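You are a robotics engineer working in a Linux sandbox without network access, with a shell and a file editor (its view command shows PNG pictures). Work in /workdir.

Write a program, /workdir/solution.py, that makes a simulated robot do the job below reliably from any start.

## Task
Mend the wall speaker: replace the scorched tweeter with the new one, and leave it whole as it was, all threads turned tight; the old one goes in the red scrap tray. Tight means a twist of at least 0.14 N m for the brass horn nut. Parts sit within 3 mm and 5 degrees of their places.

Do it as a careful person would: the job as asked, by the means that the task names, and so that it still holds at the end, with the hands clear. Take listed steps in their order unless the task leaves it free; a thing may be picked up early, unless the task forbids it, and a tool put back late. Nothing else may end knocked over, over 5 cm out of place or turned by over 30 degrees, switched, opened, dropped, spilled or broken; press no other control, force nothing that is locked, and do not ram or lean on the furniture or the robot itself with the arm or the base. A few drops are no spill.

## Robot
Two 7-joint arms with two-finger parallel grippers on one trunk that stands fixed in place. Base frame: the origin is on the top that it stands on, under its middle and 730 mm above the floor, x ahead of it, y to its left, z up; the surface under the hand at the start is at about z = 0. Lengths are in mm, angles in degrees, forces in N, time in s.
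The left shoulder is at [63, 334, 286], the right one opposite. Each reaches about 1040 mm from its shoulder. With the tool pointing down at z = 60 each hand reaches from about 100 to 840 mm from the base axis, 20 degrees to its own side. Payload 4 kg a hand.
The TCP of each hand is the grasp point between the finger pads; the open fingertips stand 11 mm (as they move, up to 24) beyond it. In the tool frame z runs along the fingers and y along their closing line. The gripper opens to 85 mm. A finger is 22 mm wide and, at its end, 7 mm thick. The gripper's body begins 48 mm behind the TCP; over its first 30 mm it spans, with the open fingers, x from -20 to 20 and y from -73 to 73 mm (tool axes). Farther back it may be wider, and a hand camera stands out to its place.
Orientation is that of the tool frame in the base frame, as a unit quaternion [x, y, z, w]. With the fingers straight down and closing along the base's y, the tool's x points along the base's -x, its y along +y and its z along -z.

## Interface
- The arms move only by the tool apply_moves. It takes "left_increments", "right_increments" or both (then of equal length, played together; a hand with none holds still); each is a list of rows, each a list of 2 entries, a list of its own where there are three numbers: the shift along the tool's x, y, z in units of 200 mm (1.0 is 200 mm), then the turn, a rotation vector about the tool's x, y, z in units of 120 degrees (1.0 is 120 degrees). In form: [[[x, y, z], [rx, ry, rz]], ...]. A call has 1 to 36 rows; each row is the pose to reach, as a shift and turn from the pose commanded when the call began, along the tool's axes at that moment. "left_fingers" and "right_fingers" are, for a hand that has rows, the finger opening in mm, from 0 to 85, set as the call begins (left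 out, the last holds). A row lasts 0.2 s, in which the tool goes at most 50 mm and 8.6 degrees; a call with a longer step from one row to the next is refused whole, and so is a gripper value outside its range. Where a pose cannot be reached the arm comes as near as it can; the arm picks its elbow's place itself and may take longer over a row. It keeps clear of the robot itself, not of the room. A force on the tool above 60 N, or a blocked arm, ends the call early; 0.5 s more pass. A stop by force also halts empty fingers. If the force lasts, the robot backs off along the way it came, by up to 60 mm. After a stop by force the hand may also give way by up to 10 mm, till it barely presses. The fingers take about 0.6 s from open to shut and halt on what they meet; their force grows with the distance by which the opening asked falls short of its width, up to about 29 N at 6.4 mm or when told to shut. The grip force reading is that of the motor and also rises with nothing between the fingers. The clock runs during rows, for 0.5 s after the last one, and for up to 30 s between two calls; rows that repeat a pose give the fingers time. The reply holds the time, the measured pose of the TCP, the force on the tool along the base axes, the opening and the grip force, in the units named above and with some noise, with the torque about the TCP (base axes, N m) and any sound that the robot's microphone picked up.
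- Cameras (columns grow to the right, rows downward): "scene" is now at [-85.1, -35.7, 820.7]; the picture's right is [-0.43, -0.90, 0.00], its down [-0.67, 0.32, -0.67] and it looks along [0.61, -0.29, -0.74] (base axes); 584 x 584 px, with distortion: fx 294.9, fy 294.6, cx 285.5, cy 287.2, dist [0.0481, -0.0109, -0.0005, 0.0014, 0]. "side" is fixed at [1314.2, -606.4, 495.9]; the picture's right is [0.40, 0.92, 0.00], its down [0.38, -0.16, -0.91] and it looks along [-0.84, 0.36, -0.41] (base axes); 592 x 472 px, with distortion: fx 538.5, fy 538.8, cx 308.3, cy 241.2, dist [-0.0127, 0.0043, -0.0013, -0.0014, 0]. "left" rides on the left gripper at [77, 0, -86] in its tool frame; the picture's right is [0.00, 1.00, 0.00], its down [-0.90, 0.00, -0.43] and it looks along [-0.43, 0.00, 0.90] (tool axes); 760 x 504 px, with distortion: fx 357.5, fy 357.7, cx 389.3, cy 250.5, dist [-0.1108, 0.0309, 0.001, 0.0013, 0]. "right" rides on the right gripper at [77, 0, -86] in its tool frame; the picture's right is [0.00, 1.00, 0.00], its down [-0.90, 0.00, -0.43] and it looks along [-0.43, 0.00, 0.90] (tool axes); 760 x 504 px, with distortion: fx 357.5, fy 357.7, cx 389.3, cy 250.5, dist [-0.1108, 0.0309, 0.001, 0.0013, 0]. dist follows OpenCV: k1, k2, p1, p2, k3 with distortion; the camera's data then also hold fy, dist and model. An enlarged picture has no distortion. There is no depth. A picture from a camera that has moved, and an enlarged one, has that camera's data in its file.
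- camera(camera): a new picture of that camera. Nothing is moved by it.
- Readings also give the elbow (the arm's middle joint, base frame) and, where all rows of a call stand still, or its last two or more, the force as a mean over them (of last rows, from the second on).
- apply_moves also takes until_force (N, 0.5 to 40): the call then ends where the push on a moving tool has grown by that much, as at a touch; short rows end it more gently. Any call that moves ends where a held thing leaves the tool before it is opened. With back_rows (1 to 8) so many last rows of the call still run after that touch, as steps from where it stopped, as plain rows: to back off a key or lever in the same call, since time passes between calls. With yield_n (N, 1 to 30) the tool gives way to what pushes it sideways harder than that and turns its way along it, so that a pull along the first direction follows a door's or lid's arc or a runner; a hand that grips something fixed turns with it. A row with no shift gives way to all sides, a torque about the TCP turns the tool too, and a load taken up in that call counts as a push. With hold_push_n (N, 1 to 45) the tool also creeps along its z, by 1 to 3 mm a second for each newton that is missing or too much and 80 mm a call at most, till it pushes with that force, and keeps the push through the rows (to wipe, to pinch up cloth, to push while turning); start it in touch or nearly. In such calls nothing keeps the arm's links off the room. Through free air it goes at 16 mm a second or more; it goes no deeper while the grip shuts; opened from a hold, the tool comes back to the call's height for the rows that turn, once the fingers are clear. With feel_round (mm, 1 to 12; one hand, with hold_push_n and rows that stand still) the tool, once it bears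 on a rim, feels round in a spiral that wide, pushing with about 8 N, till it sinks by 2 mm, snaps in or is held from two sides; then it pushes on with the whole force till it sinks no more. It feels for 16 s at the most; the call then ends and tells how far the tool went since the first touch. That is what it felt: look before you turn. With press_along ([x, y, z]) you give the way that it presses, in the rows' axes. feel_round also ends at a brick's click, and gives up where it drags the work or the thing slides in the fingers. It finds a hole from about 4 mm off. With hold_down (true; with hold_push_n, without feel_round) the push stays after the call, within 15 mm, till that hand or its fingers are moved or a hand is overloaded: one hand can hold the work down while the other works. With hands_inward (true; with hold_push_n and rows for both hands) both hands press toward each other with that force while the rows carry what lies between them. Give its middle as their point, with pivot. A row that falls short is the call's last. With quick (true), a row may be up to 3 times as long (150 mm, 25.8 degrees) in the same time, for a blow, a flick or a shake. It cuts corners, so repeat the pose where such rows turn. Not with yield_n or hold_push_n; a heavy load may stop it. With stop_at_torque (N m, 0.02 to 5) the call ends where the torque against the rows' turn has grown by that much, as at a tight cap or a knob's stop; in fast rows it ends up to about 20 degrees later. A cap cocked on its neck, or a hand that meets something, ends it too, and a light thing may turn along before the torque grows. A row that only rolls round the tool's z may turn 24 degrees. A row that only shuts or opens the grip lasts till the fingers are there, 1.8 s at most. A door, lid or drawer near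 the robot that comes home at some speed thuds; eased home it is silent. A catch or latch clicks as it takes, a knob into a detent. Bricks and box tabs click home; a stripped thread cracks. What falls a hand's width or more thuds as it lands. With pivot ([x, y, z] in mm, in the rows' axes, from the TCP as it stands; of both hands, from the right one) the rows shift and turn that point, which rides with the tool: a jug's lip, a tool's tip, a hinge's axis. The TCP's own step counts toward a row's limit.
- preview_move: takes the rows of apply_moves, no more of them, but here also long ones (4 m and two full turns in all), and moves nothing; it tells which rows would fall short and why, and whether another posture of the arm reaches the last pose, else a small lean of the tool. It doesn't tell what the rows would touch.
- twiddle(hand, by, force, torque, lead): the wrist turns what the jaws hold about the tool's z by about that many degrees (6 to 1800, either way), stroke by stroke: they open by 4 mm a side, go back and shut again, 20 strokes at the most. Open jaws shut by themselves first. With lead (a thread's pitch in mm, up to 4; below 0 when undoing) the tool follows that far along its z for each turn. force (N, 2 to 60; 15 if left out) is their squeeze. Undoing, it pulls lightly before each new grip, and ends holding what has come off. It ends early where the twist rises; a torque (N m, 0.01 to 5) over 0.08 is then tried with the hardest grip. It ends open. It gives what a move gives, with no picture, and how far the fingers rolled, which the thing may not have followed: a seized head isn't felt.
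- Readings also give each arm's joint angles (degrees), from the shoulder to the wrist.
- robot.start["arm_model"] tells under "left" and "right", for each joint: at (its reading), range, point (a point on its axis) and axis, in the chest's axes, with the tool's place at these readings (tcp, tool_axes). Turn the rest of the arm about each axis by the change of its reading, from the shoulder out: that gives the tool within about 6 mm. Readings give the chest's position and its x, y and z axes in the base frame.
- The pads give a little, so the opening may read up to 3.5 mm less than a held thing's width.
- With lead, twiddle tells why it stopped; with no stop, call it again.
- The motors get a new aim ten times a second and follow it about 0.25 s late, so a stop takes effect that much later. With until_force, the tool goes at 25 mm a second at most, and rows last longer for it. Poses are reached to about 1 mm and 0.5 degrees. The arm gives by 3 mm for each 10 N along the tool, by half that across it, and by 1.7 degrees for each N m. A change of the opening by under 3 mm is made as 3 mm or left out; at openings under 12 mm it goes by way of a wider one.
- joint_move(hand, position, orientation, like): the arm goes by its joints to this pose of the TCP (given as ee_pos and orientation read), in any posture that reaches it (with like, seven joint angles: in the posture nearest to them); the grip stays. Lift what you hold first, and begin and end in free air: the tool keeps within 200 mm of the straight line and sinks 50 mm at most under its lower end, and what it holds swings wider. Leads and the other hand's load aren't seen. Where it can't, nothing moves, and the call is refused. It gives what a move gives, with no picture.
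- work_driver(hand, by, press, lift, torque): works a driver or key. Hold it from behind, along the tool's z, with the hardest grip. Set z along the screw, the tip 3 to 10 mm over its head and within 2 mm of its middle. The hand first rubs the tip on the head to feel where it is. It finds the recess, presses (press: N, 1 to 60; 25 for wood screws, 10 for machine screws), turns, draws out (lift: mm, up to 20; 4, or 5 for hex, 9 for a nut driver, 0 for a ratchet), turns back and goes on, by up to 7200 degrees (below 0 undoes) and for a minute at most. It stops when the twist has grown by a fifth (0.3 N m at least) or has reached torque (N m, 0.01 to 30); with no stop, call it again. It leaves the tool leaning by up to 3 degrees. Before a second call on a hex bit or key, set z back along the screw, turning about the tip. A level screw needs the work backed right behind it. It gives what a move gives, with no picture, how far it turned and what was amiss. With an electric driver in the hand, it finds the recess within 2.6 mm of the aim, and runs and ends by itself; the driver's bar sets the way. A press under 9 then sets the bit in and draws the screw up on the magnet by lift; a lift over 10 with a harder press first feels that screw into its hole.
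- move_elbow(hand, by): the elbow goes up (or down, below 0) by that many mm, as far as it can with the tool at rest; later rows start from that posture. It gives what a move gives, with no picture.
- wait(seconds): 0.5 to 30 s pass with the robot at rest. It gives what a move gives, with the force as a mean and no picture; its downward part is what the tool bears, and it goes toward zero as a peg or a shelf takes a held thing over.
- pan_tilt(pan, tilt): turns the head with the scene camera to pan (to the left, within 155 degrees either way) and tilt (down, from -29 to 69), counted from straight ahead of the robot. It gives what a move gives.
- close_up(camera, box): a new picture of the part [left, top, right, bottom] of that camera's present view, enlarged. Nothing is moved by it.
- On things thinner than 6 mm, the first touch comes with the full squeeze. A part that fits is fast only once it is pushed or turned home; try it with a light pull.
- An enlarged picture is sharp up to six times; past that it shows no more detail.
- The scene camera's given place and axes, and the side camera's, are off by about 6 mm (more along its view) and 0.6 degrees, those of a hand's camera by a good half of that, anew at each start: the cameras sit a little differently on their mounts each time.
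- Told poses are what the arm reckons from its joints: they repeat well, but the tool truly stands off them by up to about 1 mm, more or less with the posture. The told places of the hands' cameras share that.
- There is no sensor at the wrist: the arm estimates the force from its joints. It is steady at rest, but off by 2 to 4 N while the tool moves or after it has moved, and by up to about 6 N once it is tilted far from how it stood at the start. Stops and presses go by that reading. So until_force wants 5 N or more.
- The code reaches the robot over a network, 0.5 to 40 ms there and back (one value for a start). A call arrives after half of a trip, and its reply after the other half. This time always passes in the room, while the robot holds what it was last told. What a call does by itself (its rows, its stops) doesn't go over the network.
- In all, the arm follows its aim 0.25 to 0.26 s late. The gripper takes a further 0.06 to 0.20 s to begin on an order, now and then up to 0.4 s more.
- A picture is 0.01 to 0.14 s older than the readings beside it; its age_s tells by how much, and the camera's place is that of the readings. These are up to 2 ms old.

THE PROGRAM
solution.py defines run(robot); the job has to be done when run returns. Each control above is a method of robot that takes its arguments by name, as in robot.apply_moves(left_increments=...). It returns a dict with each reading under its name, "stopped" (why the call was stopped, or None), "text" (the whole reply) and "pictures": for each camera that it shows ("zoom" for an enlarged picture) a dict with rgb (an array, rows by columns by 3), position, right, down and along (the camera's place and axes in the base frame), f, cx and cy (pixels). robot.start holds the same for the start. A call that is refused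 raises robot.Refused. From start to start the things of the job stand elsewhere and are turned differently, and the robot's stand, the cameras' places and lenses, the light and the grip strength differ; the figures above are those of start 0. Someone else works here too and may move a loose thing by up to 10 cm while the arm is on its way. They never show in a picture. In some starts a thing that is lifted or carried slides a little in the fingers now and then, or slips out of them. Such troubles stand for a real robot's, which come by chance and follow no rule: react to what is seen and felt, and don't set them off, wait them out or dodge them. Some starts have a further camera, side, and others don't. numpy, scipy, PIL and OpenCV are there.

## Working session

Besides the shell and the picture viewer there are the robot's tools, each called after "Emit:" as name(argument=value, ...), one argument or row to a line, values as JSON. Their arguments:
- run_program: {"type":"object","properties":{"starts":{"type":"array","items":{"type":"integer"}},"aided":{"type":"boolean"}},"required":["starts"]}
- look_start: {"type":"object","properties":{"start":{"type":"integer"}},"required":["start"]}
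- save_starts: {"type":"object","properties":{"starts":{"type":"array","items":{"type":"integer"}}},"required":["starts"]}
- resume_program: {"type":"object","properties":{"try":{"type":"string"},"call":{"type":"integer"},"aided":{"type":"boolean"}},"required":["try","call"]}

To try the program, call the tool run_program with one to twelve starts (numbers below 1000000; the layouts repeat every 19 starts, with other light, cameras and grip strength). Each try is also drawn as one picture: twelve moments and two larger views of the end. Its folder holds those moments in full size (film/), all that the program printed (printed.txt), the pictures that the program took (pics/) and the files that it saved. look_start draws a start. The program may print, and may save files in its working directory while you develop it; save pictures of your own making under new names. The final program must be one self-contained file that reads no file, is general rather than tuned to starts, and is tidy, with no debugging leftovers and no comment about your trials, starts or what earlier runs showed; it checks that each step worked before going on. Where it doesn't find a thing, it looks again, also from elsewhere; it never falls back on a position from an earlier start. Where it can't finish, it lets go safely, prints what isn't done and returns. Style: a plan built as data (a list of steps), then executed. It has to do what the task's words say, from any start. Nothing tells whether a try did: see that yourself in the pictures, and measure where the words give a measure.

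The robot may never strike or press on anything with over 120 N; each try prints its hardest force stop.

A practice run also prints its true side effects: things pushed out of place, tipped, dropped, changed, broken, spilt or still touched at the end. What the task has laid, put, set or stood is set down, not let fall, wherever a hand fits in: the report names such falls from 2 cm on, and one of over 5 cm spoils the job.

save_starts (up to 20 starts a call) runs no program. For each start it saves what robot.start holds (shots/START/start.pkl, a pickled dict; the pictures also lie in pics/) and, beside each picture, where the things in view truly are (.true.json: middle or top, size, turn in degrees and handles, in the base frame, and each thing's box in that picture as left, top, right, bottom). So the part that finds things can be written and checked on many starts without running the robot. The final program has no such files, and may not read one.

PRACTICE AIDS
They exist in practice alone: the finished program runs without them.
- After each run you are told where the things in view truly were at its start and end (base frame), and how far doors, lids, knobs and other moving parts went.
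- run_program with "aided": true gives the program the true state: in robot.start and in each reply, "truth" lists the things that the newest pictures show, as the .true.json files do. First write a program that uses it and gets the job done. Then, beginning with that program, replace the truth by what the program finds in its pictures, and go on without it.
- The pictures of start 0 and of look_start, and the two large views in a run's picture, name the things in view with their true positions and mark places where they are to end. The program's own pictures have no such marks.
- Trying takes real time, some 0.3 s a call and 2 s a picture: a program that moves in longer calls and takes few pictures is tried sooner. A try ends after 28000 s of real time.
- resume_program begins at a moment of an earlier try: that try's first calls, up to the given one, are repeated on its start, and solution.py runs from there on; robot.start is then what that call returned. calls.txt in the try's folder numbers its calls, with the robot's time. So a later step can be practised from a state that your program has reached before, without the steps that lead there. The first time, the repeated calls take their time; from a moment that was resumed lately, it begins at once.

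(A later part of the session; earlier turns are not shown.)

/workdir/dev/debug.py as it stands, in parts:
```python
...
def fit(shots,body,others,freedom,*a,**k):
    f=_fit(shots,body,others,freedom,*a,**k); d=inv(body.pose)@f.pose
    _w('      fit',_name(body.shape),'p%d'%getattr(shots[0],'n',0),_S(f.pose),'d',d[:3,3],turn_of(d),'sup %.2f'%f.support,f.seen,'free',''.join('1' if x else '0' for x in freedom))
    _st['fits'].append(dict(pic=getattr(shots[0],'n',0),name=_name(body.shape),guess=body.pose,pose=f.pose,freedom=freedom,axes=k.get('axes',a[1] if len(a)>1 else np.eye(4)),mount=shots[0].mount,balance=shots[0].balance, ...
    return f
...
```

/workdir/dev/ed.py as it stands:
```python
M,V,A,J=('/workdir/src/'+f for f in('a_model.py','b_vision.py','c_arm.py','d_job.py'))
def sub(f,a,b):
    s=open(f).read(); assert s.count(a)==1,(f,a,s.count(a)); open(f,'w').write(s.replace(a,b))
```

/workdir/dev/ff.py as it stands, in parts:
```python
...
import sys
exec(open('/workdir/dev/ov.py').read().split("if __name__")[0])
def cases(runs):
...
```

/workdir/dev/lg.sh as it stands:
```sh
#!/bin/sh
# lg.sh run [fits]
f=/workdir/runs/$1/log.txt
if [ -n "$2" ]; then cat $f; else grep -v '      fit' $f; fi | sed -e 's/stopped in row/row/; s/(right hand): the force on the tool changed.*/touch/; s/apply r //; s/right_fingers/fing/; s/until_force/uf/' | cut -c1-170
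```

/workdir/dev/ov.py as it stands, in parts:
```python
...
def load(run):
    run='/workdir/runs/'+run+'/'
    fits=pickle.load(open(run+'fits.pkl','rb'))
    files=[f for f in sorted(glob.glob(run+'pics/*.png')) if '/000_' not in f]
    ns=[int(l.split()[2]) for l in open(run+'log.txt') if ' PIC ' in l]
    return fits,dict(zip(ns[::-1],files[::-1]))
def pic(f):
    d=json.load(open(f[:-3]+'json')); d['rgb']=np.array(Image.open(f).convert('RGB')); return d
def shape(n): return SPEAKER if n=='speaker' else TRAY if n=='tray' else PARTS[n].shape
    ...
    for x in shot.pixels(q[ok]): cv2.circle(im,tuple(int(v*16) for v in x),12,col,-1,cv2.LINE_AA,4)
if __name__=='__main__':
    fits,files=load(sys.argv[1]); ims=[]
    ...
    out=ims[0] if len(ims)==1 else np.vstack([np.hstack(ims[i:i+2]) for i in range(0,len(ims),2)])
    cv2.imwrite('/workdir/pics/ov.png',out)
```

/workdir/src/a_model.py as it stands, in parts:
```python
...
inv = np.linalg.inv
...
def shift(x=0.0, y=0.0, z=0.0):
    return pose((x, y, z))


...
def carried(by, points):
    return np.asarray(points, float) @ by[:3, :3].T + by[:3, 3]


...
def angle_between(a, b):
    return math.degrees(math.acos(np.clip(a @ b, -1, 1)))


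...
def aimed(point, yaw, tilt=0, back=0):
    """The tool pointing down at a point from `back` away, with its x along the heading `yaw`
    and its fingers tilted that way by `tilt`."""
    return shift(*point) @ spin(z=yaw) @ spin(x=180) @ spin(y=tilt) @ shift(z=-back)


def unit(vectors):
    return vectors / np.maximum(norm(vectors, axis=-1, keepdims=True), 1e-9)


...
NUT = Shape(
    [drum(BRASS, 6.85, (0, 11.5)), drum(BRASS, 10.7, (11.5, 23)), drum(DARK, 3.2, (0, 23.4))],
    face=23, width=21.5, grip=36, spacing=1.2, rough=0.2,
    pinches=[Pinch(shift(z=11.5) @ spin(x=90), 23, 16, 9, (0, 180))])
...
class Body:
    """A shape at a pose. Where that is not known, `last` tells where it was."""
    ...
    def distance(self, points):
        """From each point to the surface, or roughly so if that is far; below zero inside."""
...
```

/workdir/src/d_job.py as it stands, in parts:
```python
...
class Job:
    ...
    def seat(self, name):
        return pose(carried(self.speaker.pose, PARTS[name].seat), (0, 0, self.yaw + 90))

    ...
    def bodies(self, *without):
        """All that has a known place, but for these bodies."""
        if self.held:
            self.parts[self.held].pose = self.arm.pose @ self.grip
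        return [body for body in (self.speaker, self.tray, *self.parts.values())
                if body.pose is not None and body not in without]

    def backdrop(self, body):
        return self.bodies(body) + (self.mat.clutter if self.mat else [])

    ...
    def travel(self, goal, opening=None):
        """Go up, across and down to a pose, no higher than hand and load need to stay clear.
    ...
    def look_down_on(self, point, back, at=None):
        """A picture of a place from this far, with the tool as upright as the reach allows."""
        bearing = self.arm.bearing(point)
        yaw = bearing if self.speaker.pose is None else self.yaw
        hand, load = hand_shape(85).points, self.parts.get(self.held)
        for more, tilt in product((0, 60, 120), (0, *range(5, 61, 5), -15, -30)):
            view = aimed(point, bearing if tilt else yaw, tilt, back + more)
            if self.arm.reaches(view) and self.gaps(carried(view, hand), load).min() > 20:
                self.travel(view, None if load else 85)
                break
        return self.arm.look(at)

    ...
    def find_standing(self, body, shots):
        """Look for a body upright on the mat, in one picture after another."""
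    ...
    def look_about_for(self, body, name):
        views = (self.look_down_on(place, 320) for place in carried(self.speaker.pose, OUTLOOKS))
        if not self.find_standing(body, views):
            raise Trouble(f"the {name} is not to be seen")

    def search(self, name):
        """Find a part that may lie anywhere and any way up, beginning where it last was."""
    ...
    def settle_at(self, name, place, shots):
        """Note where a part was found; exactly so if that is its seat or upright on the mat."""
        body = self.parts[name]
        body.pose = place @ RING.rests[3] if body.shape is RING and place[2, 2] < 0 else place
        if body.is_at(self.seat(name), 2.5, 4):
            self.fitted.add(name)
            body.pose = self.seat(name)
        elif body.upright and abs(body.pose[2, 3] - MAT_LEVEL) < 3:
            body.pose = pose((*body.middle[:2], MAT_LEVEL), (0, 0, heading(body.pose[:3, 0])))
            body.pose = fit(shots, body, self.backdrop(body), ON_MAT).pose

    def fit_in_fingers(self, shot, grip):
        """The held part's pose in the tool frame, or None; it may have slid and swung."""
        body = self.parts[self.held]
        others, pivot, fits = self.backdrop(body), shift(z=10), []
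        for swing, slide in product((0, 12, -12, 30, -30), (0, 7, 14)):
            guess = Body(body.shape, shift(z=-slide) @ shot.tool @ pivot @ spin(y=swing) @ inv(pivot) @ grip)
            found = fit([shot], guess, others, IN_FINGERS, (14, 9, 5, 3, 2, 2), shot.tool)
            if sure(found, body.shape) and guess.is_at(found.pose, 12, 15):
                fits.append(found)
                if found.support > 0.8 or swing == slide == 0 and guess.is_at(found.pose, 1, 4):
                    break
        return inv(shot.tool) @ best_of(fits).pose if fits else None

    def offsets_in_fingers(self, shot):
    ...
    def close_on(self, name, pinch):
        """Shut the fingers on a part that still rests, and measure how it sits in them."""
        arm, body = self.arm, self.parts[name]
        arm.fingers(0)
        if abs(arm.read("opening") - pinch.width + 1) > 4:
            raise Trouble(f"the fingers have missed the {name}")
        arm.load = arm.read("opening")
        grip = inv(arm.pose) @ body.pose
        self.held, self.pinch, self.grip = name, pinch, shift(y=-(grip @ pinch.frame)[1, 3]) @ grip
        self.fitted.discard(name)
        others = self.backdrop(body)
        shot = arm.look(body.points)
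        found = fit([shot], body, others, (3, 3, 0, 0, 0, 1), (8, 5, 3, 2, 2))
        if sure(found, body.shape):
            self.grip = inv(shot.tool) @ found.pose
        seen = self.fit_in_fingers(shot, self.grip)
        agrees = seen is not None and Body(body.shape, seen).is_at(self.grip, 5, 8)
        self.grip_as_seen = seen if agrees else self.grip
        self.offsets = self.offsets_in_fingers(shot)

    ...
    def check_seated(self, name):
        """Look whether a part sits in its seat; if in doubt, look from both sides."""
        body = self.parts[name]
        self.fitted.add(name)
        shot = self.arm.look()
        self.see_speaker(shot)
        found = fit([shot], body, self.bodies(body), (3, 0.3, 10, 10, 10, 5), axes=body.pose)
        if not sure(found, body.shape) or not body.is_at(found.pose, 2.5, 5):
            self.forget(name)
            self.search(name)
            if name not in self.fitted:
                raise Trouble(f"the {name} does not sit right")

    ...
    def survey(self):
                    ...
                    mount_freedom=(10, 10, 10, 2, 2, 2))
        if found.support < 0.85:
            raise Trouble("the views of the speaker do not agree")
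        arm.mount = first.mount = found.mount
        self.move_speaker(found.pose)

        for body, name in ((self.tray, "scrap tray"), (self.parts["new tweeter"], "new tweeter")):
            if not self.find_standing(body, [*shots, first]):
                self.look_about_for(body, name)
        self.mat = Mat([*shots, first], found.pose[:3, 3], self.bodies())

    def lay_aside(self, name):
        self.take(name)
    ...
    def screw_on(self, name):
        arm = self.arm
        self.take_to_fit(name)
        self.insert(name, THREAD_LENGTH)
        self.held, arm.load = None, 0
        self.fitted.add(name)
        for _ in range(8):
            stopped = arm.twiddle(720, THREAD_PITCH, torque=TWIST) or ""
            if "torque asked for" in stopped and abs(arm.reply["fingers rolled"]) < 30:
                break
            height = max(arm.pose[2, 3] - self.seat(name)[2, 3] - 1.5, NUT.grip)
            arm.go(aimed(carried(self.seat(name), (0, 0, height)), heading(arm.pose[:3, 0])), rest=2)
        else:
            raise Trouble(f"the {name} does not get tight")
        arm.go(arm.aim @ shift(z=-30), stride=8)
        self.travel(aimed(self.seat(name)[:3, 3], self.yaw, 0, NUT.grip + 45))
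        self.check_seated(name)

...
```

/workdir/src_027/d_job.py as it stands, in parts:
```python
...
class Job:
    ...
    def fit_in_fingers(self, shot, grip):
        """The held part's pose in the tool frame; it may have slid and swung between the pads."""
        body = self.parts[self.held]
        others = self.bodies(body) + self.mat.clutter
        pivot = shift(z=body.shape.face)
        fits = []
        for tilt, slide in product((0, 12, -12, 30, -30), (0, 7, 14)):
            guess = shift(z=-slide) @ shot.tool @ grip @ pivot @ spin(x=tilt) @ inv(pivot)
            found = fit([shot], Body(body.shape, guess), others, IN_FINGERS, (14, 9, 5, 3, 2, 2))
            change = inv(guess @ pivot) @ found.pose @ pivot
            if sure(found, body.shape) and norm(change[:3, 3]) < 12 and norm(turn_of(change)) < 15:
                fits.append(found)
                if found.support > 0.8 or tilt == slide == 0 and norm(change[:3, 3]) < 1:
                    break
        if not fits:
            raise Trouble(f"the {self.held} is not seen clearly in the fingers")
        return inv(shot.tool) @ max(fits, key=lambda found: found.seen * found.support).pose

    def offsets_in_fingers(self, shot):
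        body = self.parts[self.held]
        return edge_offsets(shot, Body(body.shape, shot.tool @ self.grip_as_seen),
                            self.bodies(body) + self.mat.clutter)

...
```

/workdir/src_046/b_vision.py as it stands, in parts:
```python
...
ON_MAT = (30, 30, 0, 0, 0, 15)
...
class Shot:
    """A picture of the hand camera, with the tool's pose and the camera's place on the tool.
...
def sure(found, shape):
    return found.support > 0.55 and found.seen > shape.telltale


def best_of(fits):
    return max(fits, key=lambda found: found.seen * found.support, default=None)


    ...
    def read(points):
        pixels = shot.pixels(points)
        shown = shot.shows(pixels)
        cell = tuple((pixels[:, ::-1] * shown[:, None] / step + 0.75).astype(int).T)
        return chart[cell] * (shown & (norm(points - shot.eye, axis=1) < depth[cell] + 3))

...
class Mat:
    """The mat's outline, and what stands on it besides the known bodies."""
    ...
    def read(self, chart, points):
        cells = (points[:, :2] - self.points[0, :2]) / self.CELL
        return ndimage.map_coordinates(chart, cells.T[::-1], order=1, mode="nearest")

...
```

```bash
cd /workdir; sh dev/lg.sh 047_start170 f | awk '/=== step 8/{p=1} /=== step 9/{p=0} p' | awk '/> close_on/{p=1} p' | sed 's/ F \[[^]]*\]//' | cut -c1-140 | head -34; python - <<'X'
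import sys
exec(open('/workdir/dev/ov.py').read().split("if __name__")[0])
ims=[]
for run,ns in (('047_start170',(47,49,51)),('047_start165',(55,57,60))):
    fits,files=load(run)
    for n in ns:
        im=pic(files[n])['rgb'][:,:,::-1]; ims.append(cv2.putText(cv2.resize(im,(456,302)),str(n),(5,20),0,.7,(0,255,255),2))
cv2.imwrite('/workdir/pics/ov.png',np.vstack([np.hstack(ims[:3]),np.hstack(ims[3:])]))
X
grep -B1 -A1 "PIC" runs/047_start165/log.txt | grep -E "PIC|^>" | tr '\n' ' ' | tail -c 900
```

```text
> close_on new tweeter
  c187 t682 [-328.6 41.8 45.1 y-149.8 t24.7 0.2] o51.7 q3 1 q5 -7 q7 14 {'fing': 0.0}  
  c188 PIC 47 zoom 1.5
      fit new tweeter p47 [-333.7 39.1 10.0 y-60.0 t-0.0 -0.0] d [-0.18  0.15  0.  ] [-0.  0. -0.] sup 0.80 136 free 110001
      fit new tweeter p47 [-333.4 39.3 10.0 y-60.0 t-0.1 0.6] d [-0.01  0.26 -0.  ] [ 0.64  0.07 -0.  ] sup 0.75 124 free 111011
     grip [-9.39  0.02 34.52] lean 24.8 seen [-9.62  0.03 34.41]
  c189 t684 [-329.2 41.5 58.2 y-149.8 t24.7 0.2] o51.7 q3 1 q5 -7 q7 14 {'uf': 25}  
> insert new tweeter
  c190 t685 [-328.7 41.1 128.2 y-149.8 t24.7 0.2] o51.7 q3 2 q5 -7 q7 13   
  c191 t690 [0.2 5.9 129.1 y-90.0 t24.7 -0.1] o51.2 q3 -29 q5 -4 q7 66   
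  c192 t691 [0.4 5.9 126.6 y-90.0 t24.7 -0.1] o51.2 q3 -29 q5 -4 q7 66   
  c193 PIC 48 zoom 1.0
      fit speaker p48 [0.4 0.2 10.0 y0.0 t0.0 0.0] d [0.43 0.19 0.  ] [0. 0. 0.] sup 0.99 203 free 110001
> check_grip
  c194 PIC 49 zoom 1.5
      fit new tweeter p49 [-0.5 3.8 89.4 y0.1 t-0.0 8.2] d [-0.16  3.86 -1.73] [7.49 0.2  0.  ] sup 0.61 87 free 111011
      fit new tweeter p49 [-0.5 3.8 89.4 y0.1 t-0.0 8.2] d [-0.14  3.93  5.26] [ 7.46  0.2  -0.  ] sup 0.61 87 free 111011
      fit new tweeter p49 [-0.5 3.8 89.4 y0.1 t-0.0 8.2] d [-0.11  4.02 12.26] [7.47 0.21 0.  ] sup 0.61 87 free 111011
      fit new tweeter p49 [-0.4 3.8 89.4 y0.1 t0.1 8.2] d [-0.11  9.62 -0.69] [19.5  0.1 -0. ] sup 0.61 87 free 111011
      fit new tweeter p49 [-0.4 3.8 89.4 y0.1 t0.1 8.2] d [-0.08  8.25  6.16] [19.49  0.1  -0.  ] sup 0.60 86 free 111011
      fit new tweeter p49 [-0.4 3.8 89.4 y0.1 t0.1 8.2] d [-0.05  6.87 13.03] [19.49  0.1  -0.  ] sup 0.60 86 free 111011
      fit new tweeter p49 [-0.5 3.8 89.5 y0.1 t-0.1 8.2] d [-0.2  -1.98 -1.54] [-4.5   0.27 -0.  ] sup 0.61 87 free 111011
      fit new tweeter p49 [-0.5 3.8 89.4 y0.1 t-0.1 8.2] d [-0.18 -0.47  5.28] [-4.53  0.28 -0.  ] sup 0.61 87 free 111011
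      fit new tweeter p49 [-0.5 3.8 89.4 y0.1 t-0.1 8.2] d [-0.16  1.07 12.11] [-4.53  0.28 -0.  ] sup 0.61 87 free 111011
      fit new tweeter p49 [-0.4 3.8 89.4 y0.1 t0.2 8.2] d [-0.09 17.54  3.04] [37.5   0.08 -0.  ] sup 0.59 85 free 111011
      fit new tweeter p49 [-0.4 3.8 89.4 y0.1 t0.2 8.1] d [-0.07 14.1   9.13] [37.45  0.08  0.  ] sup 0.59 84 free 111011
      fit new tweeter p49 [-0.3 -13.3 81.2 y0.1 t0.2 -24.2] d [-0.03 -0.25 -0.32] [ 5.09  0.   -0.  ] sup 0.14 23 free 111011
      fit new tweeter p49 [-0.6 3.8 89.5 y0.1 t-0.2 8.1] d [ -0.22 -10.39   0.99] [-22.55   0.31  -0.  ] sup 0.60 86 free 111011
      fit new tweeter p49 [-0.6 3.8 89.4 y0.1 t-0.2 8.1] d [-0.2  -6.84  7.02] [-22.59   0.32  -0.  ] sup 0.61 87 free 111011
      fit new tweeter p49 [-0.6 3.8 89.4 y0.1 t-0.2 8.1] d [-0.19 -3.26 13.03] [-22.58   0.32   0.  ] sup 0.60 86 free 111011
     grip [-13.62   0.16  34.47] lean 32.3 seen [-13.85   0.18  34.32]
  c195 t695 [0.4 6.4 110.5 y-90.0 t31.9 -0.2] o51.2 q3 -36 q5 -8 q7 74   
  c196 t696 [-0.4 7.4 103.4 y-90.1 t31.7 -0.3] o51.2 q3 -36 q5 -7 q7 74 {'uf': 5} STOP row 5 touch
  c197 t698 [-0.1 6.8 104.5 y-90.0 t31.9 -0.2] o51.2 q3 -36 q5 -7 q7 74 {'uf': 5} STOP row 3 touch
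zoom 1.0   c180 PIC 44 zoom 1.0   c182 PIC 45 zoom 1.0   c187 PIC 46 zoom 1.0   c189 PIC 47 zoom 1.5   c197 PIC 48 zoom 1.0   c199 PIC 49 zoom 1.0   c201 PIC 50 zoom 1.0   c203 PIC 51 zoom 2.3   c205 PIC 52 zoom 2.1   c207 PIC 53 zoom 1.0   c209 PIC 54 zoom 1.0   c212 PIC 55 zoom 1.0   c214 PIC 56 zoom 1.5   c219 PIC 57 zoom 1.0 > check_grip   c220 PIC 58 zoom 1.5 > check_grip   c224 PIC 59 zoom 1.5   c226 PIC 60 zoom 1.0 > check_grip   c227 PIC 61 zoom 1.5 > check_grip   c231 PIC 62 zoom 1.5   c233 PIC 63 zoom 1.0 > check_grip   c234 PIC 64 zoom 1.5 > check_seated new tweeter   c242 PIC 65 zoom 1.0   c246 PIC 66 zoom 1.0   c248 PIC 67 zoom 1.0   c250 PIC 68 zoom 2.3   c252 PIC 69 zoom 2.3   c254 PIC 70 zoom 1.0   c256 PIC 71 zoom 1.0   c259 PIC 72 zoom 1.0   c261 PIC 73 zoom 1.7   c266 PIC 74 zoom 1.0 > check_grip   c267 PIC 75 zoom 1.7 > check_seated spacer ring   c276 PIC 76 zoom 1.0 
```

View /workdir/pics/ov.png

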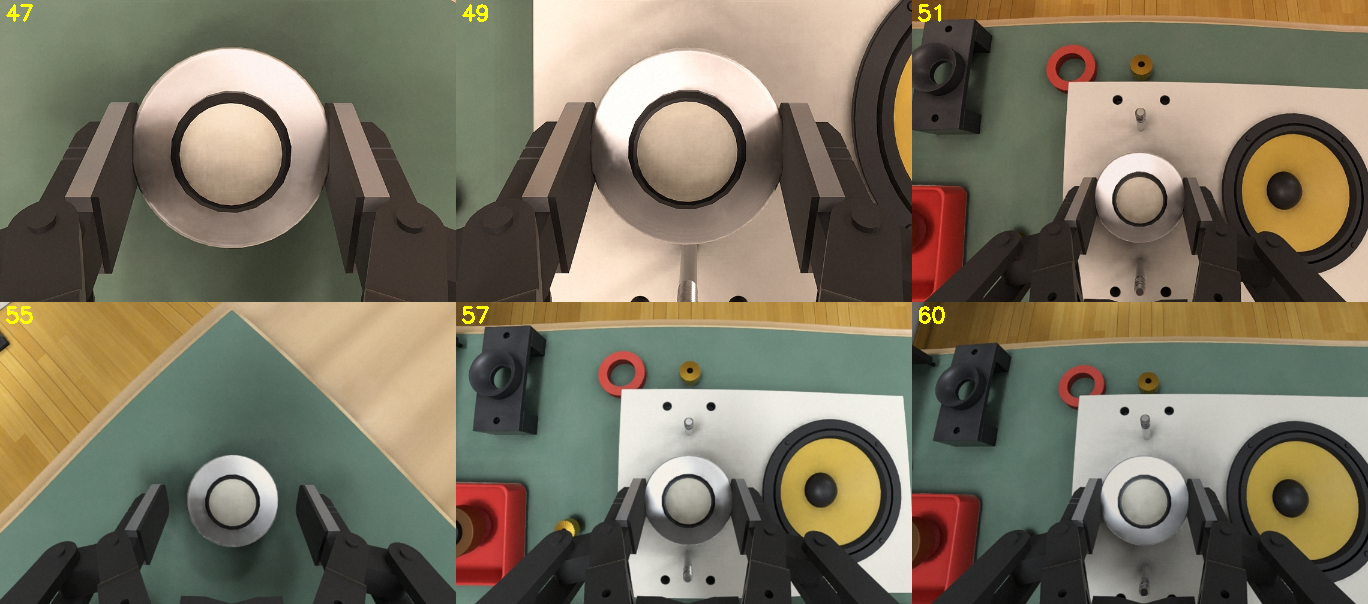

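```bash
cd /workdir; python - <<'X'
import glob,re,collections
d=collections.defaultdict(list)
for f in glob.glob('/workdir/runs/0[34]*/log.txt'):
    L=open(f).read().split('\n'); p=0
    for i,l in enumerate(L):
        if l.startswith('      pinch'): p=l.split()[1]
        if l.startswith('> close_on') and i+1<len(L):
            m=re.search(r' o([\d.]+) F',L[i+1])
            if m: d[(l[11:].replace('first ','').replace('second ','').replace('old ','').replace('new ',''),p)].append(float(m[1]))
for k,v in sorted(d.items()): v=sorted(v); print(k,len(v),v[:4],v[len(v)//2],v[-6:])
X
cat > dev/sw.py <<'X'
# free fit against slide-only fit for the held parts
import sys,re
exec(open('/workdir/dev/ov.py').read().split("if __name__")[0])
for run in sys.argv[1:]:
    fits,files=load(run); L=open(f'/workdir/runs/{run}/log.txt').read().split('\n')
    for i,l in enumerate(L):
        if l=='> check_grip' and 'fit' in L[i+2]:
            n=int(L[i+1].split()[2]); fs=[f for f in fits if f['pic']==n]
            if n not in files: continue
            f=fs[0]; sh=shape(f['name']); others=[Body(shape(a),p) for a,p in f['others']]
            shot=Shot(pic(files[n]),f['mount'],f['balance'],round(f['opening']))
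            best=max(fs,key=lambda f:f['support']); out=[]
            a=best_of([fit([shot],Body(sh,shift(z=-s)@f['guess']),others,(10,1,10,0,0,0),(14,9,5,3,2,2),shot.tool) for s in (0,7,14)])
            m=carried(f['guess'],(0,0,sh.face))
            print(run[:3],run[9:],n,f['name'][:9].ljust(9),'free %.2f swing %4.1f'%(best['support'],angle_between(best['pose'][:3,2],f['guess'][:3,2])),(carried(best['pose'],(0,0,sh.face))-m).round(1),' slide %.2f'%a.support,(carried(a.pose,(0,0,sh.face))-m).round(1),flush=True)
X
OMP_NUM_THREADS=1 timeout 500 python dev/sw.py $(ls runs | grep -E "^0(35|39|47)_" ) 2>&1 | tail -90
```

```text
('guard', '0') 109 [53.4, 53.5, 53.5, 53.5] 53.9 [54.1, 54.1, 54.1, 54.1, 54.1, 54.1]
('guard', '1') 1 [9.9] 9.9 [9.9]
('horn plate', '0') 112 [53.8, 53.8, 53.9, 53.9] 54.0 [54.1, 54.1, 54.1, 54.1, 54.1, 54.1]
('horn plate', '1') 11 [49.1, 49.2, 49.2, 49.3] 49.3 [49.3, 49.3, 50.8, 50.8, 50.8, 50.9]
('nut', '0') 233 [19.8, 19.9, 19.9, 19.9] 21.6 [21.8, 21.8, 21.8, 21.8, 21.8, 22.9]
('spacer ring', '0') 129 [47.9, 47.9, 48.0, 48.3] 52.0 [52.1, 52.1, 52.1, 52.1, 52.2, 52.2]
('tweeter', '0') 254 [0.0, 0.0, 50.7, 50.7] 51.5 [52.0, 52.0, 52.0, 52.1, 52.1, 53.9]
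('tweeter', '1') 4 [0.0, 0.0, 0.0, 11.9] 0.0 [0.0, 0.0, 0.0, 11.9]
035 101 17 guard     free 0.98 swing  0.1 [-0.1 -0.1 -5.4]  slide 0.99 [-0.  -0.1 -5.4]
035 101 100 guard     free 0.98 swing  0.1 [ 0.   0.  -8.1]  slide 0.94 [ 0.   0.  -8.2]
035 117 48 old tweet free 0.86 swing  0.4 [ 0.1  0.1 -2.5]  slide 0.86 [ 0.   0.  -2.7]
035 117 55 new tweet free 0.65 swing  1.4 [-0.1 -0.1 -1.2]  slide 0.62 [-0.  -0.1 -1. ]
035 122 55 new tweet free 0.59 swing  1.2 [ 0.1  0.1 -0.3]  slide 0.53 [-0.2 -0.2 -1. ]
035 122 92 guard     free 0.80 swing  0.1 [-0.1  0.1 -5.2]  slide 0.85 [-0.1  0.1 -5.2]
035 125 20 new tweet free 0.60 swing  0.9 [ 0.1  0.2 -0.8]  slide 0.59 [ 0.2 -0.  -0.8]
035 125 35 guard     free 0.99 swing  0.1 [-0.2  0.1 -0.2]  slide 0.96 [-0.1  0.  -0.1]
039 140 79 horn plat free 0.99 swing  0.4 [ 0.   0.1 -3.4]  slide 0.92 [ 0.2  0.  -3. ]
039 142 50 spacer ri free 0.48 swing  6.4 [-0.   0.5  6. ]  slide 0.34 [-1.2  2.   1.6]
039 143 123 guard     free 0.99 swing  0.0 [ -0.   -0.1 -12.7]  slide 0.99 [  0.1  -0.2 -12.7]
039 148 64 new tweet free 0.62 swing  1.5 [ 0.2  0.1 -2.4]  slide 0.57 [ 0.   0.  -2.6]
039 149 65 spacer ri free 0.41 swing  1.1 [0.1 0.4 0.3]  slide 0.32 [0.3 0.8 1.2]
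039 150 121 guard     free 0.98 swing  0.1 [-0.   0.1 -5.3]  slide 0.96 [-0.   0.  -5.2]
047 164 42 old tweet free 0.88 swing  0.7 [ 0.1  0.1 -5. ]  slide 0.88 [ 0.   0.  -5.3]
047 164 49 new tweet free 0.66 swing  1.4 [-0.6 -0.7 -2.3]  slide 0.56 [-1.2 -1.2 -3. ]
047 165 11 guard     free 0.99 swing  0.1 [ 0. -0. -4.]  slide 0.98 [-0.1  0.  -4. ]
047 165 58 new tweet free 0.64 swing  7.5 [ 0.  -0.1 -2.2]  slide 0.49 [ 0.2  0.3 -1.8]
047 165 61 new tweet free 0.65 swing  3.4 [-0.2 -0.2 -0.4]  slide 0.61 [-0.2 -0.2  0.4]
047 170 42 old tweet free 0.86 swing  0.7 [ 0.1  0.1 -5.8]  slide 0.89 [ 0.  -0.  -6.2]
047 170 49 new tweet free 0.61 swing  7.5 [-0.1 -0.2 -2. ]  slide 0.50 [-0.2 -0.4 -3. ]
047 172 35 spacer ri free 0.89 swing  0.3 [ 0.  -0.1  0.8]  slide 0.97 [ 0.  -0.   0.9]
047 173 11 guard     free 0.99 swing  0.0 [ 0.  -0.1 -7.7]  slide 0.99 [ 0.  -0.1 -7.7]
047 174 46 spacer ri free 0.87 swing  0.3 [0.1 0.  0.8]  slide 0.88 [0.1 0.1 0.9]
```

```bash
cd /workdir; python - <<'X'
exec(open('dev/ed.py').read())
# 5 face-on
sub(J,'''        """The held part's pose in the tool frame, or None; it may have slid and swung."""
''','''        """The held part's pose in the tool frame, or None; it may have slid and swung. Seen face
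        on, a small swing cannot be measured and is taken to be none."""
''')
sub(J,'''        return inv(shot.tool) @ best_of(fits).pose if fits else None
''','''        if not fits:
            return None
        seen = inv(shot.tool) @ best_of(fits).pose
        face_on = angle_between(grip[:3, 2], unit((shot.mount - grip)[:3, 3])) < 22
        if face_on and angle_between(seen[:3, 2], grip[:3, 2]) < 12:
            return shift(*(seen - grip)[:3] @ (0, 0, body.shape.face, 1)) @ grip
        return seen
''')
# 1 tray
sub(J,'''                self.look_about_for(body, name)
        self.mat = Mat(''','''                self.look_about_for(body, name)
        shots.append(self.look_down_on(self.tray.middle, 220))
        self.find_standing(self.tray, shots[-1:])
        self.mat = Mat(''')
# 3 opening
sub(J,'''        if abs(arm.read("opening") - pinch.width + 1) > 4:
''','''        if not -5 < arm.read("opening") - pinch.width < 1.5:
''')
# 4 refusals
sub(J,'''                self.travel(view, None if load else 85)
                break
''','''                with suppress(self.arm.robot.Refused):
                    self.travel(view, None if load else 85)
                break
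''')
# 6 check_seated
sub(J,'''        """Look whether a part sits in its seat; if in doubt, look from both sides."""
        body = self.parts[name]
        self.fitted.add(name)
''','''        """Look from above whether a part sits in its seat; if in doubt, look from both sides."""
        body = self.parts[name]
        self.fitted.add(name)
        self.travel(aimed(self.seat(name)[:3, 3], self.yaw, 0, body.shape.grip + 25 + body.shape.width))
''')
sub(J,'''        self.travel(aimed(self.seat(name)[:3, 3], self.yaw, 0, NUT.grip + 45))
''','')
# 2 neighbours
sub(J,'''        """Note where a part was found; exactly so if that is its seat or upright on the mat."""
''','''        """Note where a part was found, exactly so if that is its seat or upright on the mat, and
        where it has pushed the loose things about it."""
''')
sub(J,'''            body.pose = fit(shots, body, self.backdrop(body), ON_MAT).pose
''','''            body.pose = fit(shots, body, self.backdrop(body), ON_MAT).pose
        for other in self.bodies(body, self.speaker, *map(self.parts.get, self.fitted)):
            if other.distance(body.points).min() < 60:
                found = fit(shots, other, self.backdrop(other), ON_MAT, (20, 12, 8, 5, 3, 2))
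                if sure(found, other.shape) and found.support > 0.7:
                    other.pose = found.pose
''')
X
grep -n "def travel" -A34 src/d_job.py | tail -22
```

```text
104-            return all(cloud[:, 2].min() > MAT_LEVEL and self.gaps(cloud, load).min() > 10 for cloud in clouds)
105-
106-        turn = norm(turn_of(inv(arm.aim) @ goal))
107-        askew = abs(arm.sway(goal) - arm.sway(arm.aim)) > 38
108-        by_joints = askew or (turn > 100 if load else turn > 70 or abs(arm.read("joint angles")[2]) > 35)
109-        for level in range(210 + overhang if by_joints else 0 if load else 120, 420, 10):
110-            start, end = arm.lifted(arm.aim, level), arm.lifted(goal, level)
111-            if clear(start, end):
112-                break
113-        stride = 20 if load else 35
114-        if start[2, 3] > arm.aim[2, 3]:
115-            arm.go(start, stride=stride, rest=1)
116-        if by_joints:
117-            arm.swing(end)
118-        elif end[2, 3] > goal[2, 3]:
119-            arm.go(end, stride=stride, rest=1)
120-        arm.go(goal, stride=stride, rest=2, opening=opening)
121-
122-    def look_down_on(self, point, back, at=None):
123-        """A picture of a place from this far, with the tool as upright as the reach allows."""
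124-        bearing = self.arm.bearing(point)
125-        yaw = bearing if self.speaker.pose is None else self.yaw
```

```bash
cd /workdir; wc -l src/*.py; cat src/a_model.py
```

```text
  374 src/a_model.py
  363 src/b_vision.py
  167 src/c_arm.py
  789 src/d_job.py
 1693 total
"""Replace the scorched tweeter of a wall speaker.

Every thing of the job is modelled as a few coloured blocks and drums. The models serve to find
the things in the pictures of the hand camera, to measure how a part sits in the fingers and to
keep the hand clear of its surroundings. Lengths are in mm, angles in degrees; a pose is a
4 x 4 matrix in the base frame.
"""
import math
from collections import namedtuple
from contextlib import suppress
from functools import lru_cache
from itertools import chain, product

import cv2
import numpy as np
from scipy import ndimage
from scipy.optimize import least_squares
from scipy.spatial.transform import Rotation


class Trouble(Exception):
    """A step went wrong, and may be tried again."""


# ---------------------------------------------------------------------------------------- poses

inv = np.linalg.inv
norm = np.linalg.norm
UP = np.array([0, 0, 1.0])


def pose(at=(0, 0, 0), turn=(0, 0, 0)):
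    """The pose with this position and this rotation vector."""
    result = np.eye(4)
    result[:3, :3] = Rotation.from_rotvec(np.array(turn, float), degrees=True).as_matrix()
    result[:3, 3] = at
    return result


def frame(at, axes):
    result = pose(at)
    result[:3, :3] = Rotation.from_matrix(axes).as_matrix()
    return result


def shift(x=0.0, y=0.0, z=0.0):
    return pose((x, y, z))


def spin(x=0.0, y=0.0, z=0.0):
    return pose(turn=(x, y, z))


def carried(by, points):
    return np.asarray(points, float) @ by[:3, :3].T + by[:3, 3]


def turn_of(matrix):
    return Rotation.from_matrix(matrix[:3, :3]).as_rotvec(degrees=True)


def heading(vector):
    return math.degrees(math.atan2(vector[1], vector[0]))


def wrapped(angle, period=360):
    return (angle + period / 2) % period - period / 2


def angle_between(a, b):
    return math.degrees(math.acos(np.clip(a @ b, -1, 1)))


def between(start, goal, share):
    """The pose that lies this share of the way from start to goal."""
    step = inv(start) @ goal
    return start @ pose(share * step[:3, 3], share * turn_of(step))


def aimed(point, yaw, tilt=0, back=0):
    """The tool pointing down at a point from `back` away, with its x along the heading `yaw`
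    and its fingers tilted that way by `tilt`."""
    return shift(*point) @ spin(z=yaw) @ spin(x=180) @ spin(y=tilt) @ shift(z=-back)


def unit(vectors):
    return vectors / np.maximum(norm(vectors, axis=-1, keepdims=True), 1e-9)


# --------------------------------------------------------------------------------------- shapes

MAT_LEVEL = 10.0
GREEN, WHITE, SILVER, GREY = (82, 104, 95), (200, 200, 200), (230, 235, 245), (100, 102, 108)
DARK, RED, BROWN, WOOD = (46, 46, 50), (170, 48, 46), (100, 58, 30), (195, 162, 120)
BRASS, YELLOW, CREAM = (180, 140, 42), (188, 162, 74), (215, 215, 205)
PALETTE = (GREEN, WHITE, SILVER, GREY, DARK, RED, BROWN, WOOD, BRASS, YELLOW, CREAM)
VAGUE = (np.nan,) * 3
NO_EDGES, TOP_EDGES, ALL_EDGES = range(3)
WALL_LINES = 36

Solid = namedtuple("Solid", "colour middle half round bore edges")


def block(colour, x, y, z, edges=ALL_EDGES):
    """A box; a single number for x or y means that far to either side."""
    spans = np.array([(-s, s) if np.isscalar(s) else sorted(s) for s in (x, y, z)], float)
    return Solid(colour, spans.mean(1), np.ptp(spans, axis=1) / 2, False, 0, edges)


def drum(colour, radius, z, at=(0, 0), bore=0, edges=ALL_EDGES):
    half = np.array([radius, radius, (z[1] - z[0]) / 2])
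    return Solid(colour, np.array([*at, np.mean(z)]), half, True, bore, edges)


def outline(solid, spacing):
    """Points along the edges of a solid, each followed by the direction of its edge and by the
    normal of the curved wall, for those that are an edge only when seen at a graze."""
    def along(axis):
        count = math.ceil(2 * solid.half[axis] / spacing)
        return (2 * np.arange(count) + 1) / count - 1

    def around(count):
        return [(math.cos(t), math.sin(t)) for t in np.linspace(0, 2 * np.pi, count, False)]

    rows = []
    levels = (1, -1) if solid.edges != TOP_EDGES else (1,)
    if solid.round:
        for radius in filter(None, (solid.half[0], solid.bore)):
            rows += [(radius * c, radius * s, k * solid.half[2], -s, c, 0, 0, 0, 0)
                     for c, s in around(max(14, int(6.3 * radius / spacing))) for k in levels]
        if solid.edges == ALL_EDGES:
            rows += [(*solid.half * (c, s, t), 0, 0, 1, c, s, 0)
                     for c, s in around(WALL_LINES) for t in along(2)]
    else:
        for axis in (0, 1, 2)[:1 + len(levels)]:
            for t, signs in product(along(axis), product((1.0, -1.0), repeat=2)):
                point = np.insert(signs, axis, t)
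                if axis == 2 or point[2] in levels:
                    rows.append((*point * solid.half, *np.eye(3)[axis], 0, 0, 0))
    return np.array(rows) + np.pad(solid.middle, (0, 6))


def sharp(edges):
    return edges[~edges[:, 6:].any(1), :3]


# A place to hold a part by: its frame, the width between the pads, how far the TCP stays back
# from it, how far below it the fingertips may go, and the headings and tilts of the tool.
Pinch = namedtuple("Pinch", "frame width back limit yaws tilts", defaults=[range(-180, 180, 5)])


def fingertip(opening):
    """How far the fingertips stand beyond the TCP."""
    return 24 - 13 * (opening / 85) ** 2


def rim_pinch(z, thickness, radius):
    """Across the faces of a disc, with the fingertips in as far as this radius."""
    return Pinch(shift(z=z) @ spin(x=90), thickness, radius + fingertip(thickness), 0, (0, 180), (-5, 0, 5))


class Shape:
    """Solids about an origin under their middle. `face` is the height of what shows from above,
    `period` the turn after which the shape looks the same (0 if it is round), `width` its size
    between the fingers, `grip` the height of the TCP and `tips` the least one of the fingertips
    in the usual pinch; `pinches` are further ones. The true edges may be off those of the model
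    by `rough`, and `telltale` points on them are enough to know it by. `rests` are the poses in
    which it can lie: upright, on either side and upside down."""

    def __init__(self, solids, face=0, period=0, width=0, grip=0, tips=1.5, pinches=(), spacing=3, rough=0.0):
        self.solids, self.face, self.period = solids, face, period
        self.width, self.grip, self.rough = width, grip, rough
        self.pinches = [Pinch(shift(z=face - 6), width, grip - face + 6, face - 6 - tips, (-90,)), *pinches]
        self.points = np.vstack([sharp(outline(s._replace(edges=ALL_EDGES), 8)) for s in solids])
        traced = [outline(s, spacing) for s in solids if s.edges != NO_EDGES]
        self.edges = np.vstack(traced) if traced else None
        self.telltale = min(45, 0.1 * sum(len(sharp(edges)) for edges in traced))
        self.radius = norm(self.points[:, :2], axis=1).max()
        self.middle = (self.points.min(0) + self.points.max(0)) / 2
        self.half = self.points.max(0) - self.middle
        bulk = max(solid.half.prod() for solid in solids)
        self.colours = {solid.colour for solid in solids if solid.half.prod() > bulk / 4} - {VAGUE}
        self.rests = [self.grounded(spin(y=roll) if period else spin(x=roll)) for roll in (0, 90, -90, 180)]

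    def grounded(self, place):
        """A pose shifted so that the shape touches the ground, with its middle over the origin."""
        return shift(*-carried(place, self.middle)[:2], -carried(place, self.points)[:, 2].min()) @ place

    def column(self, rest):
        """Points that fill the space through which the shape is lowered into this rest."""
        plan = carried(rest, self.points)[:, :2]
        radius = norm(plan, axis=1).max()
        spans = [np.linspace(-side, side, 2 + int(side / 7)) for side in abs(plan).max(0)]
        points = np.stack(np.meshgrid(*spans, np.arange(0, 91, 15)), axis=-1).reshape(-1, 3)
        points[:, :2] *= radius / np.maximum(norm(points[:, :2], axis=1), radius)[:, None]
        return points


def tweeter(flange, dome):
    return Shape([drum(GREY, 19.5, (0, 16)), drum(flange, 25.8, (16, 28)),
                  drum(DARK, 14.7, (28, 33)), drum(dome, 12, (33, 34.5), edges=TOP_EDGES),
                  drum(dome, 6, (34.5, 38), edges=NO_EDGES)],
                 face=28, width=52, grip=38, tips=15, spacing=2, pinches=[rim_pinch(22, 12, 20.3)])


SIDES = (-1, 1)
WOOFER = (-120, 0)
SPEAKER = Shape(
    [block(VAGUE, (-193, 57), 85, (0, 48), NO_EDGES), block(WHITE, (-193, 57), 85, (48, 60), TOP_EDGES),
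     drum(DARK, 61.15, (60, 62.3), WOOFER, 56, TOP_EDGES), drum(DARK, 57, (59, 60), WOOFER, 0, NO_EDGES),
     drum(YELLOW, 45, (59, 59.5), WOOFER, 0, TOP_EDGES), drum(DARK, 14, (59, 60), WOOFER, 0, NO_EDGES)]
    + [drum(DARK, 3.7, (59, 60), (18 * i, 70.3 * j), 0, TOP_EDGES) for i in SIDES for j in SIDES]
    + [drum(VAGUE, 3, (60, 101), (0, 48 * j), 0, NO_EDGES) for j in SIDES],
    face=60, period=360, spacing=6)
TRAY_FLOOR = 4
TRAY = Shape(
    [block(RED, 57, 47, (3, TRAY_FLOOR), NO_EDGES)]
    + [block(RED, (56 * i, 59.5 * i), 43, (3, 31), TOP_EDGES) for i in SIDES]
    + [block(RED, 53, (46 * j, 49.5 * j), (3, 31), TOP_EDGES) for j in SIDES],
    face=25, period=180, spacing=5, rough=1)
GUARD = Shape(
    [block(DARK, 26.5, 75.7, (66.8, 72.8)), block(GREY, 21.4, 68, (72.7, 74.3), NO_EDGES),
     block(GREY, 16, 68, (72.7, 74.3), TOP_EDGES)]
    + [block(DARK, 24, (65.5 * j, 74.5 * j), (9, 66.8)) for j in SIDES]
    + [drum(DARK, 3, (0, 9), (18 * i, 70.3 * j), 0, NO_EDGES) for i in SIDES for j in SIDES],
    face=73, period=180, width=54, grip=75, rough=0.25,
    pinches=[Pinch(shift(0, 70, 25), 9, 17, 23, (0, 180))])
PLATE = Shape(
    [block(DARK, 27, 58.8, (23, 28)), drum(DARK, 25.6, (28, 39)), drum(VAGUE, 14, (22.9, 39), edges=NO_EDGES)]
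    + [block(DARK, 27, (37 * j, 58.8 * j), (0, 23), NO_EDGES) for j in SIDES]
    + [block(DARK, (26 * i, 27 * i), (37 * j, 58.8 * j), (0, 23)) for i in SIDES for j in SIDES],
    face=28, period=180, width=54, grip=38, spacing=2, rough=0.1,
    pinches=[Pinch(shift(z=34), 51, 15.5, 4.5, (0, 45, -45, -90)), Pinch(shift(0, 48, 8), 22, 16, 7, (0, 180))])
NUT = Shape(
    [drum(BRASS, 6.85, (0, 11.5)), drum(BRASS, 10.7, (11.5, 23)), drum(DARK, 3.2, (0, 23.4))],
    face=23, width=21.5, grip=36, spacing=1.2, rough=0.2,
    pinches=[Pinch(shift(z=11.5) @ spin(x=90), 23, 16, 9, (0, 180))])
RING = Shape([drum(RED, 25.8, (0, 11), bore=16)], face=11, width=52, grip=21, spacing=2,
             pinches=[rim_pinch(5.5, 11, 14)])

# `seat` is where a part's origin lies in the speaker's frame once it is fitted, `entry` how far
# above that it first meets its hole or stud, and `slant` how far the hand may lean to fit it.
Part = namedtuple("Part", "shape seat entry slant", defaults=[0])
PARTS = {
    "guard": Part(GUARD, (0, 0, 51), 9),
    "first nut": Part(NUT, (0, -48, 88), 13),
    "second nut": Part(NUT, (0, 48, 88), 13),
    "horn plate": Part(PLATE, (0, 0, 60), 41),
    "spacer ring": Part(RING, (0, 0, 72), 10),
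    "old tweeter": Part(tweeter(BROWN, DARK), (0, 0, 44), 16),
    "new tweeter": Part(tweeter(SILVER, CREAM), (0, 0, 44), 16, 43),
}


def lowest_tip(tool, opening):
    """The height of the lowest corner of the fingertips."""
    return carried(tool, (0, 0, fingertip(opening)))[2] - abs(tool[2, :2]) @ (11, opening / 2 + 7)


def raised(tool, opening, level):
    """The tool's pose, raised till the fingertips clear this level."""
    return shift(z=max(0, level - lowest_tip(tool, opening))) @ tool


def holding(pinch, yaw, tilt):
    """The tool's pose in the frame of the part that it pinches; tilted, it goes a little deeper."""
    back = min(pinch.back, max(pinch.back - abs(tilt) // 7, fingertip(pinch.width) - 7))
    return pinch.frame @ raised(aimed((0, 0, 0), yaw, tilt, back), pinch.width, -pinch.limit)


def handy(tool):
    """Whether the hand can work on the bench like this: fingers down, camera off the ground."""
    return -0.63 < tool[2, 0] and abs(tool[2, 1]) < 0.55 and tool[2, 2] < -0.49


@lru_cache(maxsize=None)
def hand_shape(opening):
    """The gripper, its camera and the wrist in the tool frame."""
    gap, tip = opening / 2, fingertip(opening)
    boxes = [(38, 45, (-330, -88)), (20, 45, (-90, -60)), ((-56, -30), 20, (-130, -78)),
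             ((38, 102), 20, (-130, -72)), ((35, 82), 50, (-170, -130))]
    for j in SIDES:
        boxes += [(11, (j * gap, j * (gap + 7)), (tip - 40, tip)),
                  (11, (j * gap, j * (gap + 14)), (tip - 40, tip - 10)),
                  (15, (j * gap, j * (gap + 30)), (-48, tip - 36)),
                  (20, (j * (gap + 8), j * (62 + gap / 4)), (-78, -40))]
    return Shape([block(VAGUE, *box, NO_EDGES) for box in boxes])


class Body:
    """A shape at a pose. Where that is not known, `last` tells where it was."""

    def __init__(self, shape, place=None):
        self.shape, self.pose, self.last = shape, place, None

    def lose(self):
        if self.pose is not None:
            self.last, self.pose = self.middle, None

    @property
    def upright(self):
        return angle_between(self.pose[:3, 2], UP) < 5

    @property
    def points(self):
        return carried(self.pose, self.shape.points)

    @property
    def middle(self):
        return carried(self.pose, self.shape.middle)

    def is_at(self, place, distance, angle):
        """Whether the body lies within this distance and this angle of a pose."""
        error = inv(place) @ self.pose
        return (norm(carried(error, self.shape.middle) - self.shape.middle) < distance
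                and angle_between(error[:3, 2], UP) < angle
                and (not self.shape.period or abs(wrapped(heading(error[:3, 0]), self.shape.period)) < angle))

    def distance(self, points):
        """From each point to the surface, or roughly so if that is far; below zero inside."""
        local = carried(inv(self.pose), points)
        nearest = norm(np.maximum(abs(local - self.shape.middle) - self.shape.half, 0), axis=1)
        close = nearest < 30
        if close.any():
            nearest[close] = np.min([gap_to(solid, local[close]) for solid in self.shape.solids], axis=0)
        return nearest


def gap_to(solid, points):
    beyond = abs(points - solid.middle) - solid.half
    if solid.round:
        beyond = np.column_stack([norm((points - solid.middle)[:, :2], axis=1) - solid.half[0], beyond[:, 2]])
    return norm(np.maximum(beyond, 0), axis=1) + np.minimum(beyond.max(1), 0)


def through_circle(start, rays, radius):
    """Where rays enter and leave an upright cylinder about the origin."""
    a = (rays[:, :2] ** 2).sum(1)
    b = rays[:, :2] @ start[:2]
    square = b * b - a * (start[:2] @ start[:2] - radius ** 2)
    root = np.sqrt(np.maximum(square, 0))
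    return np.where(square > 0, (-b - root) / a, np.inf), (-b + root) / a


def cast(eye, targets, bodies):
    """How far the rays from the eye through the targets go, the colour that they meet and how
    well it is lit. Of two solids with much the same surface the later one shows."""
    depth, light = np.full(len(targets), np.inf), np.ones(len(targets))
    colour = np.tile(np.array(GREEN, float), (len(targets), 1))
    for body in bodies:
        rays = unit(targets - eye) @ body.pose[:3, :3] + 1e-9
        for solid in body.shape.solids:
            start = carried(inv(body.pose), eye) - solid.middle
            near = (-np.sign(rays) * solid.half - start) / rays
            far = (np.sign(rays) * solid.half - start) / rays
            enter, leave = near.max(1), far.min(1)
            normal = -np.sign(rays) * (near == enter[:, None])
            if solid.round:
                wall, out = through_circle(start, rays, solid.half[0])
                enter, leave = np.maximum(wall, near[:, 2]), np.minimum(out, far[:, 2])
                outward = np.ones(len(rays))
                if solid.bore:
                    into, across = through_circle(start, rays, solid.bore)
                    hollow = (into <= enter) & (enter <= across)
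                    enter, outward = np.where(hollow, across, enter), np.where(hollow, -1, 1)
                radial = unit((start + np.minimum(enter, 1e6)[:, None] * rays) * (1, 1, 0))
                normal = np.where((enter > near[:, 2])[:, None], radial * outward[:, None],
                                  -np.sign(rays) * (0, 0, 1))
            hit = (0 < enter) & (enter < leave) & (enter < depth + 0.9)
            depth[hit], colour[hit] = enter[hit], solid.colour
            light[hit] = 0.6 + 0.4 * np.maximum(normal[hit] @ body.pose[2, :3], 0)
    return depth, colour, light
```

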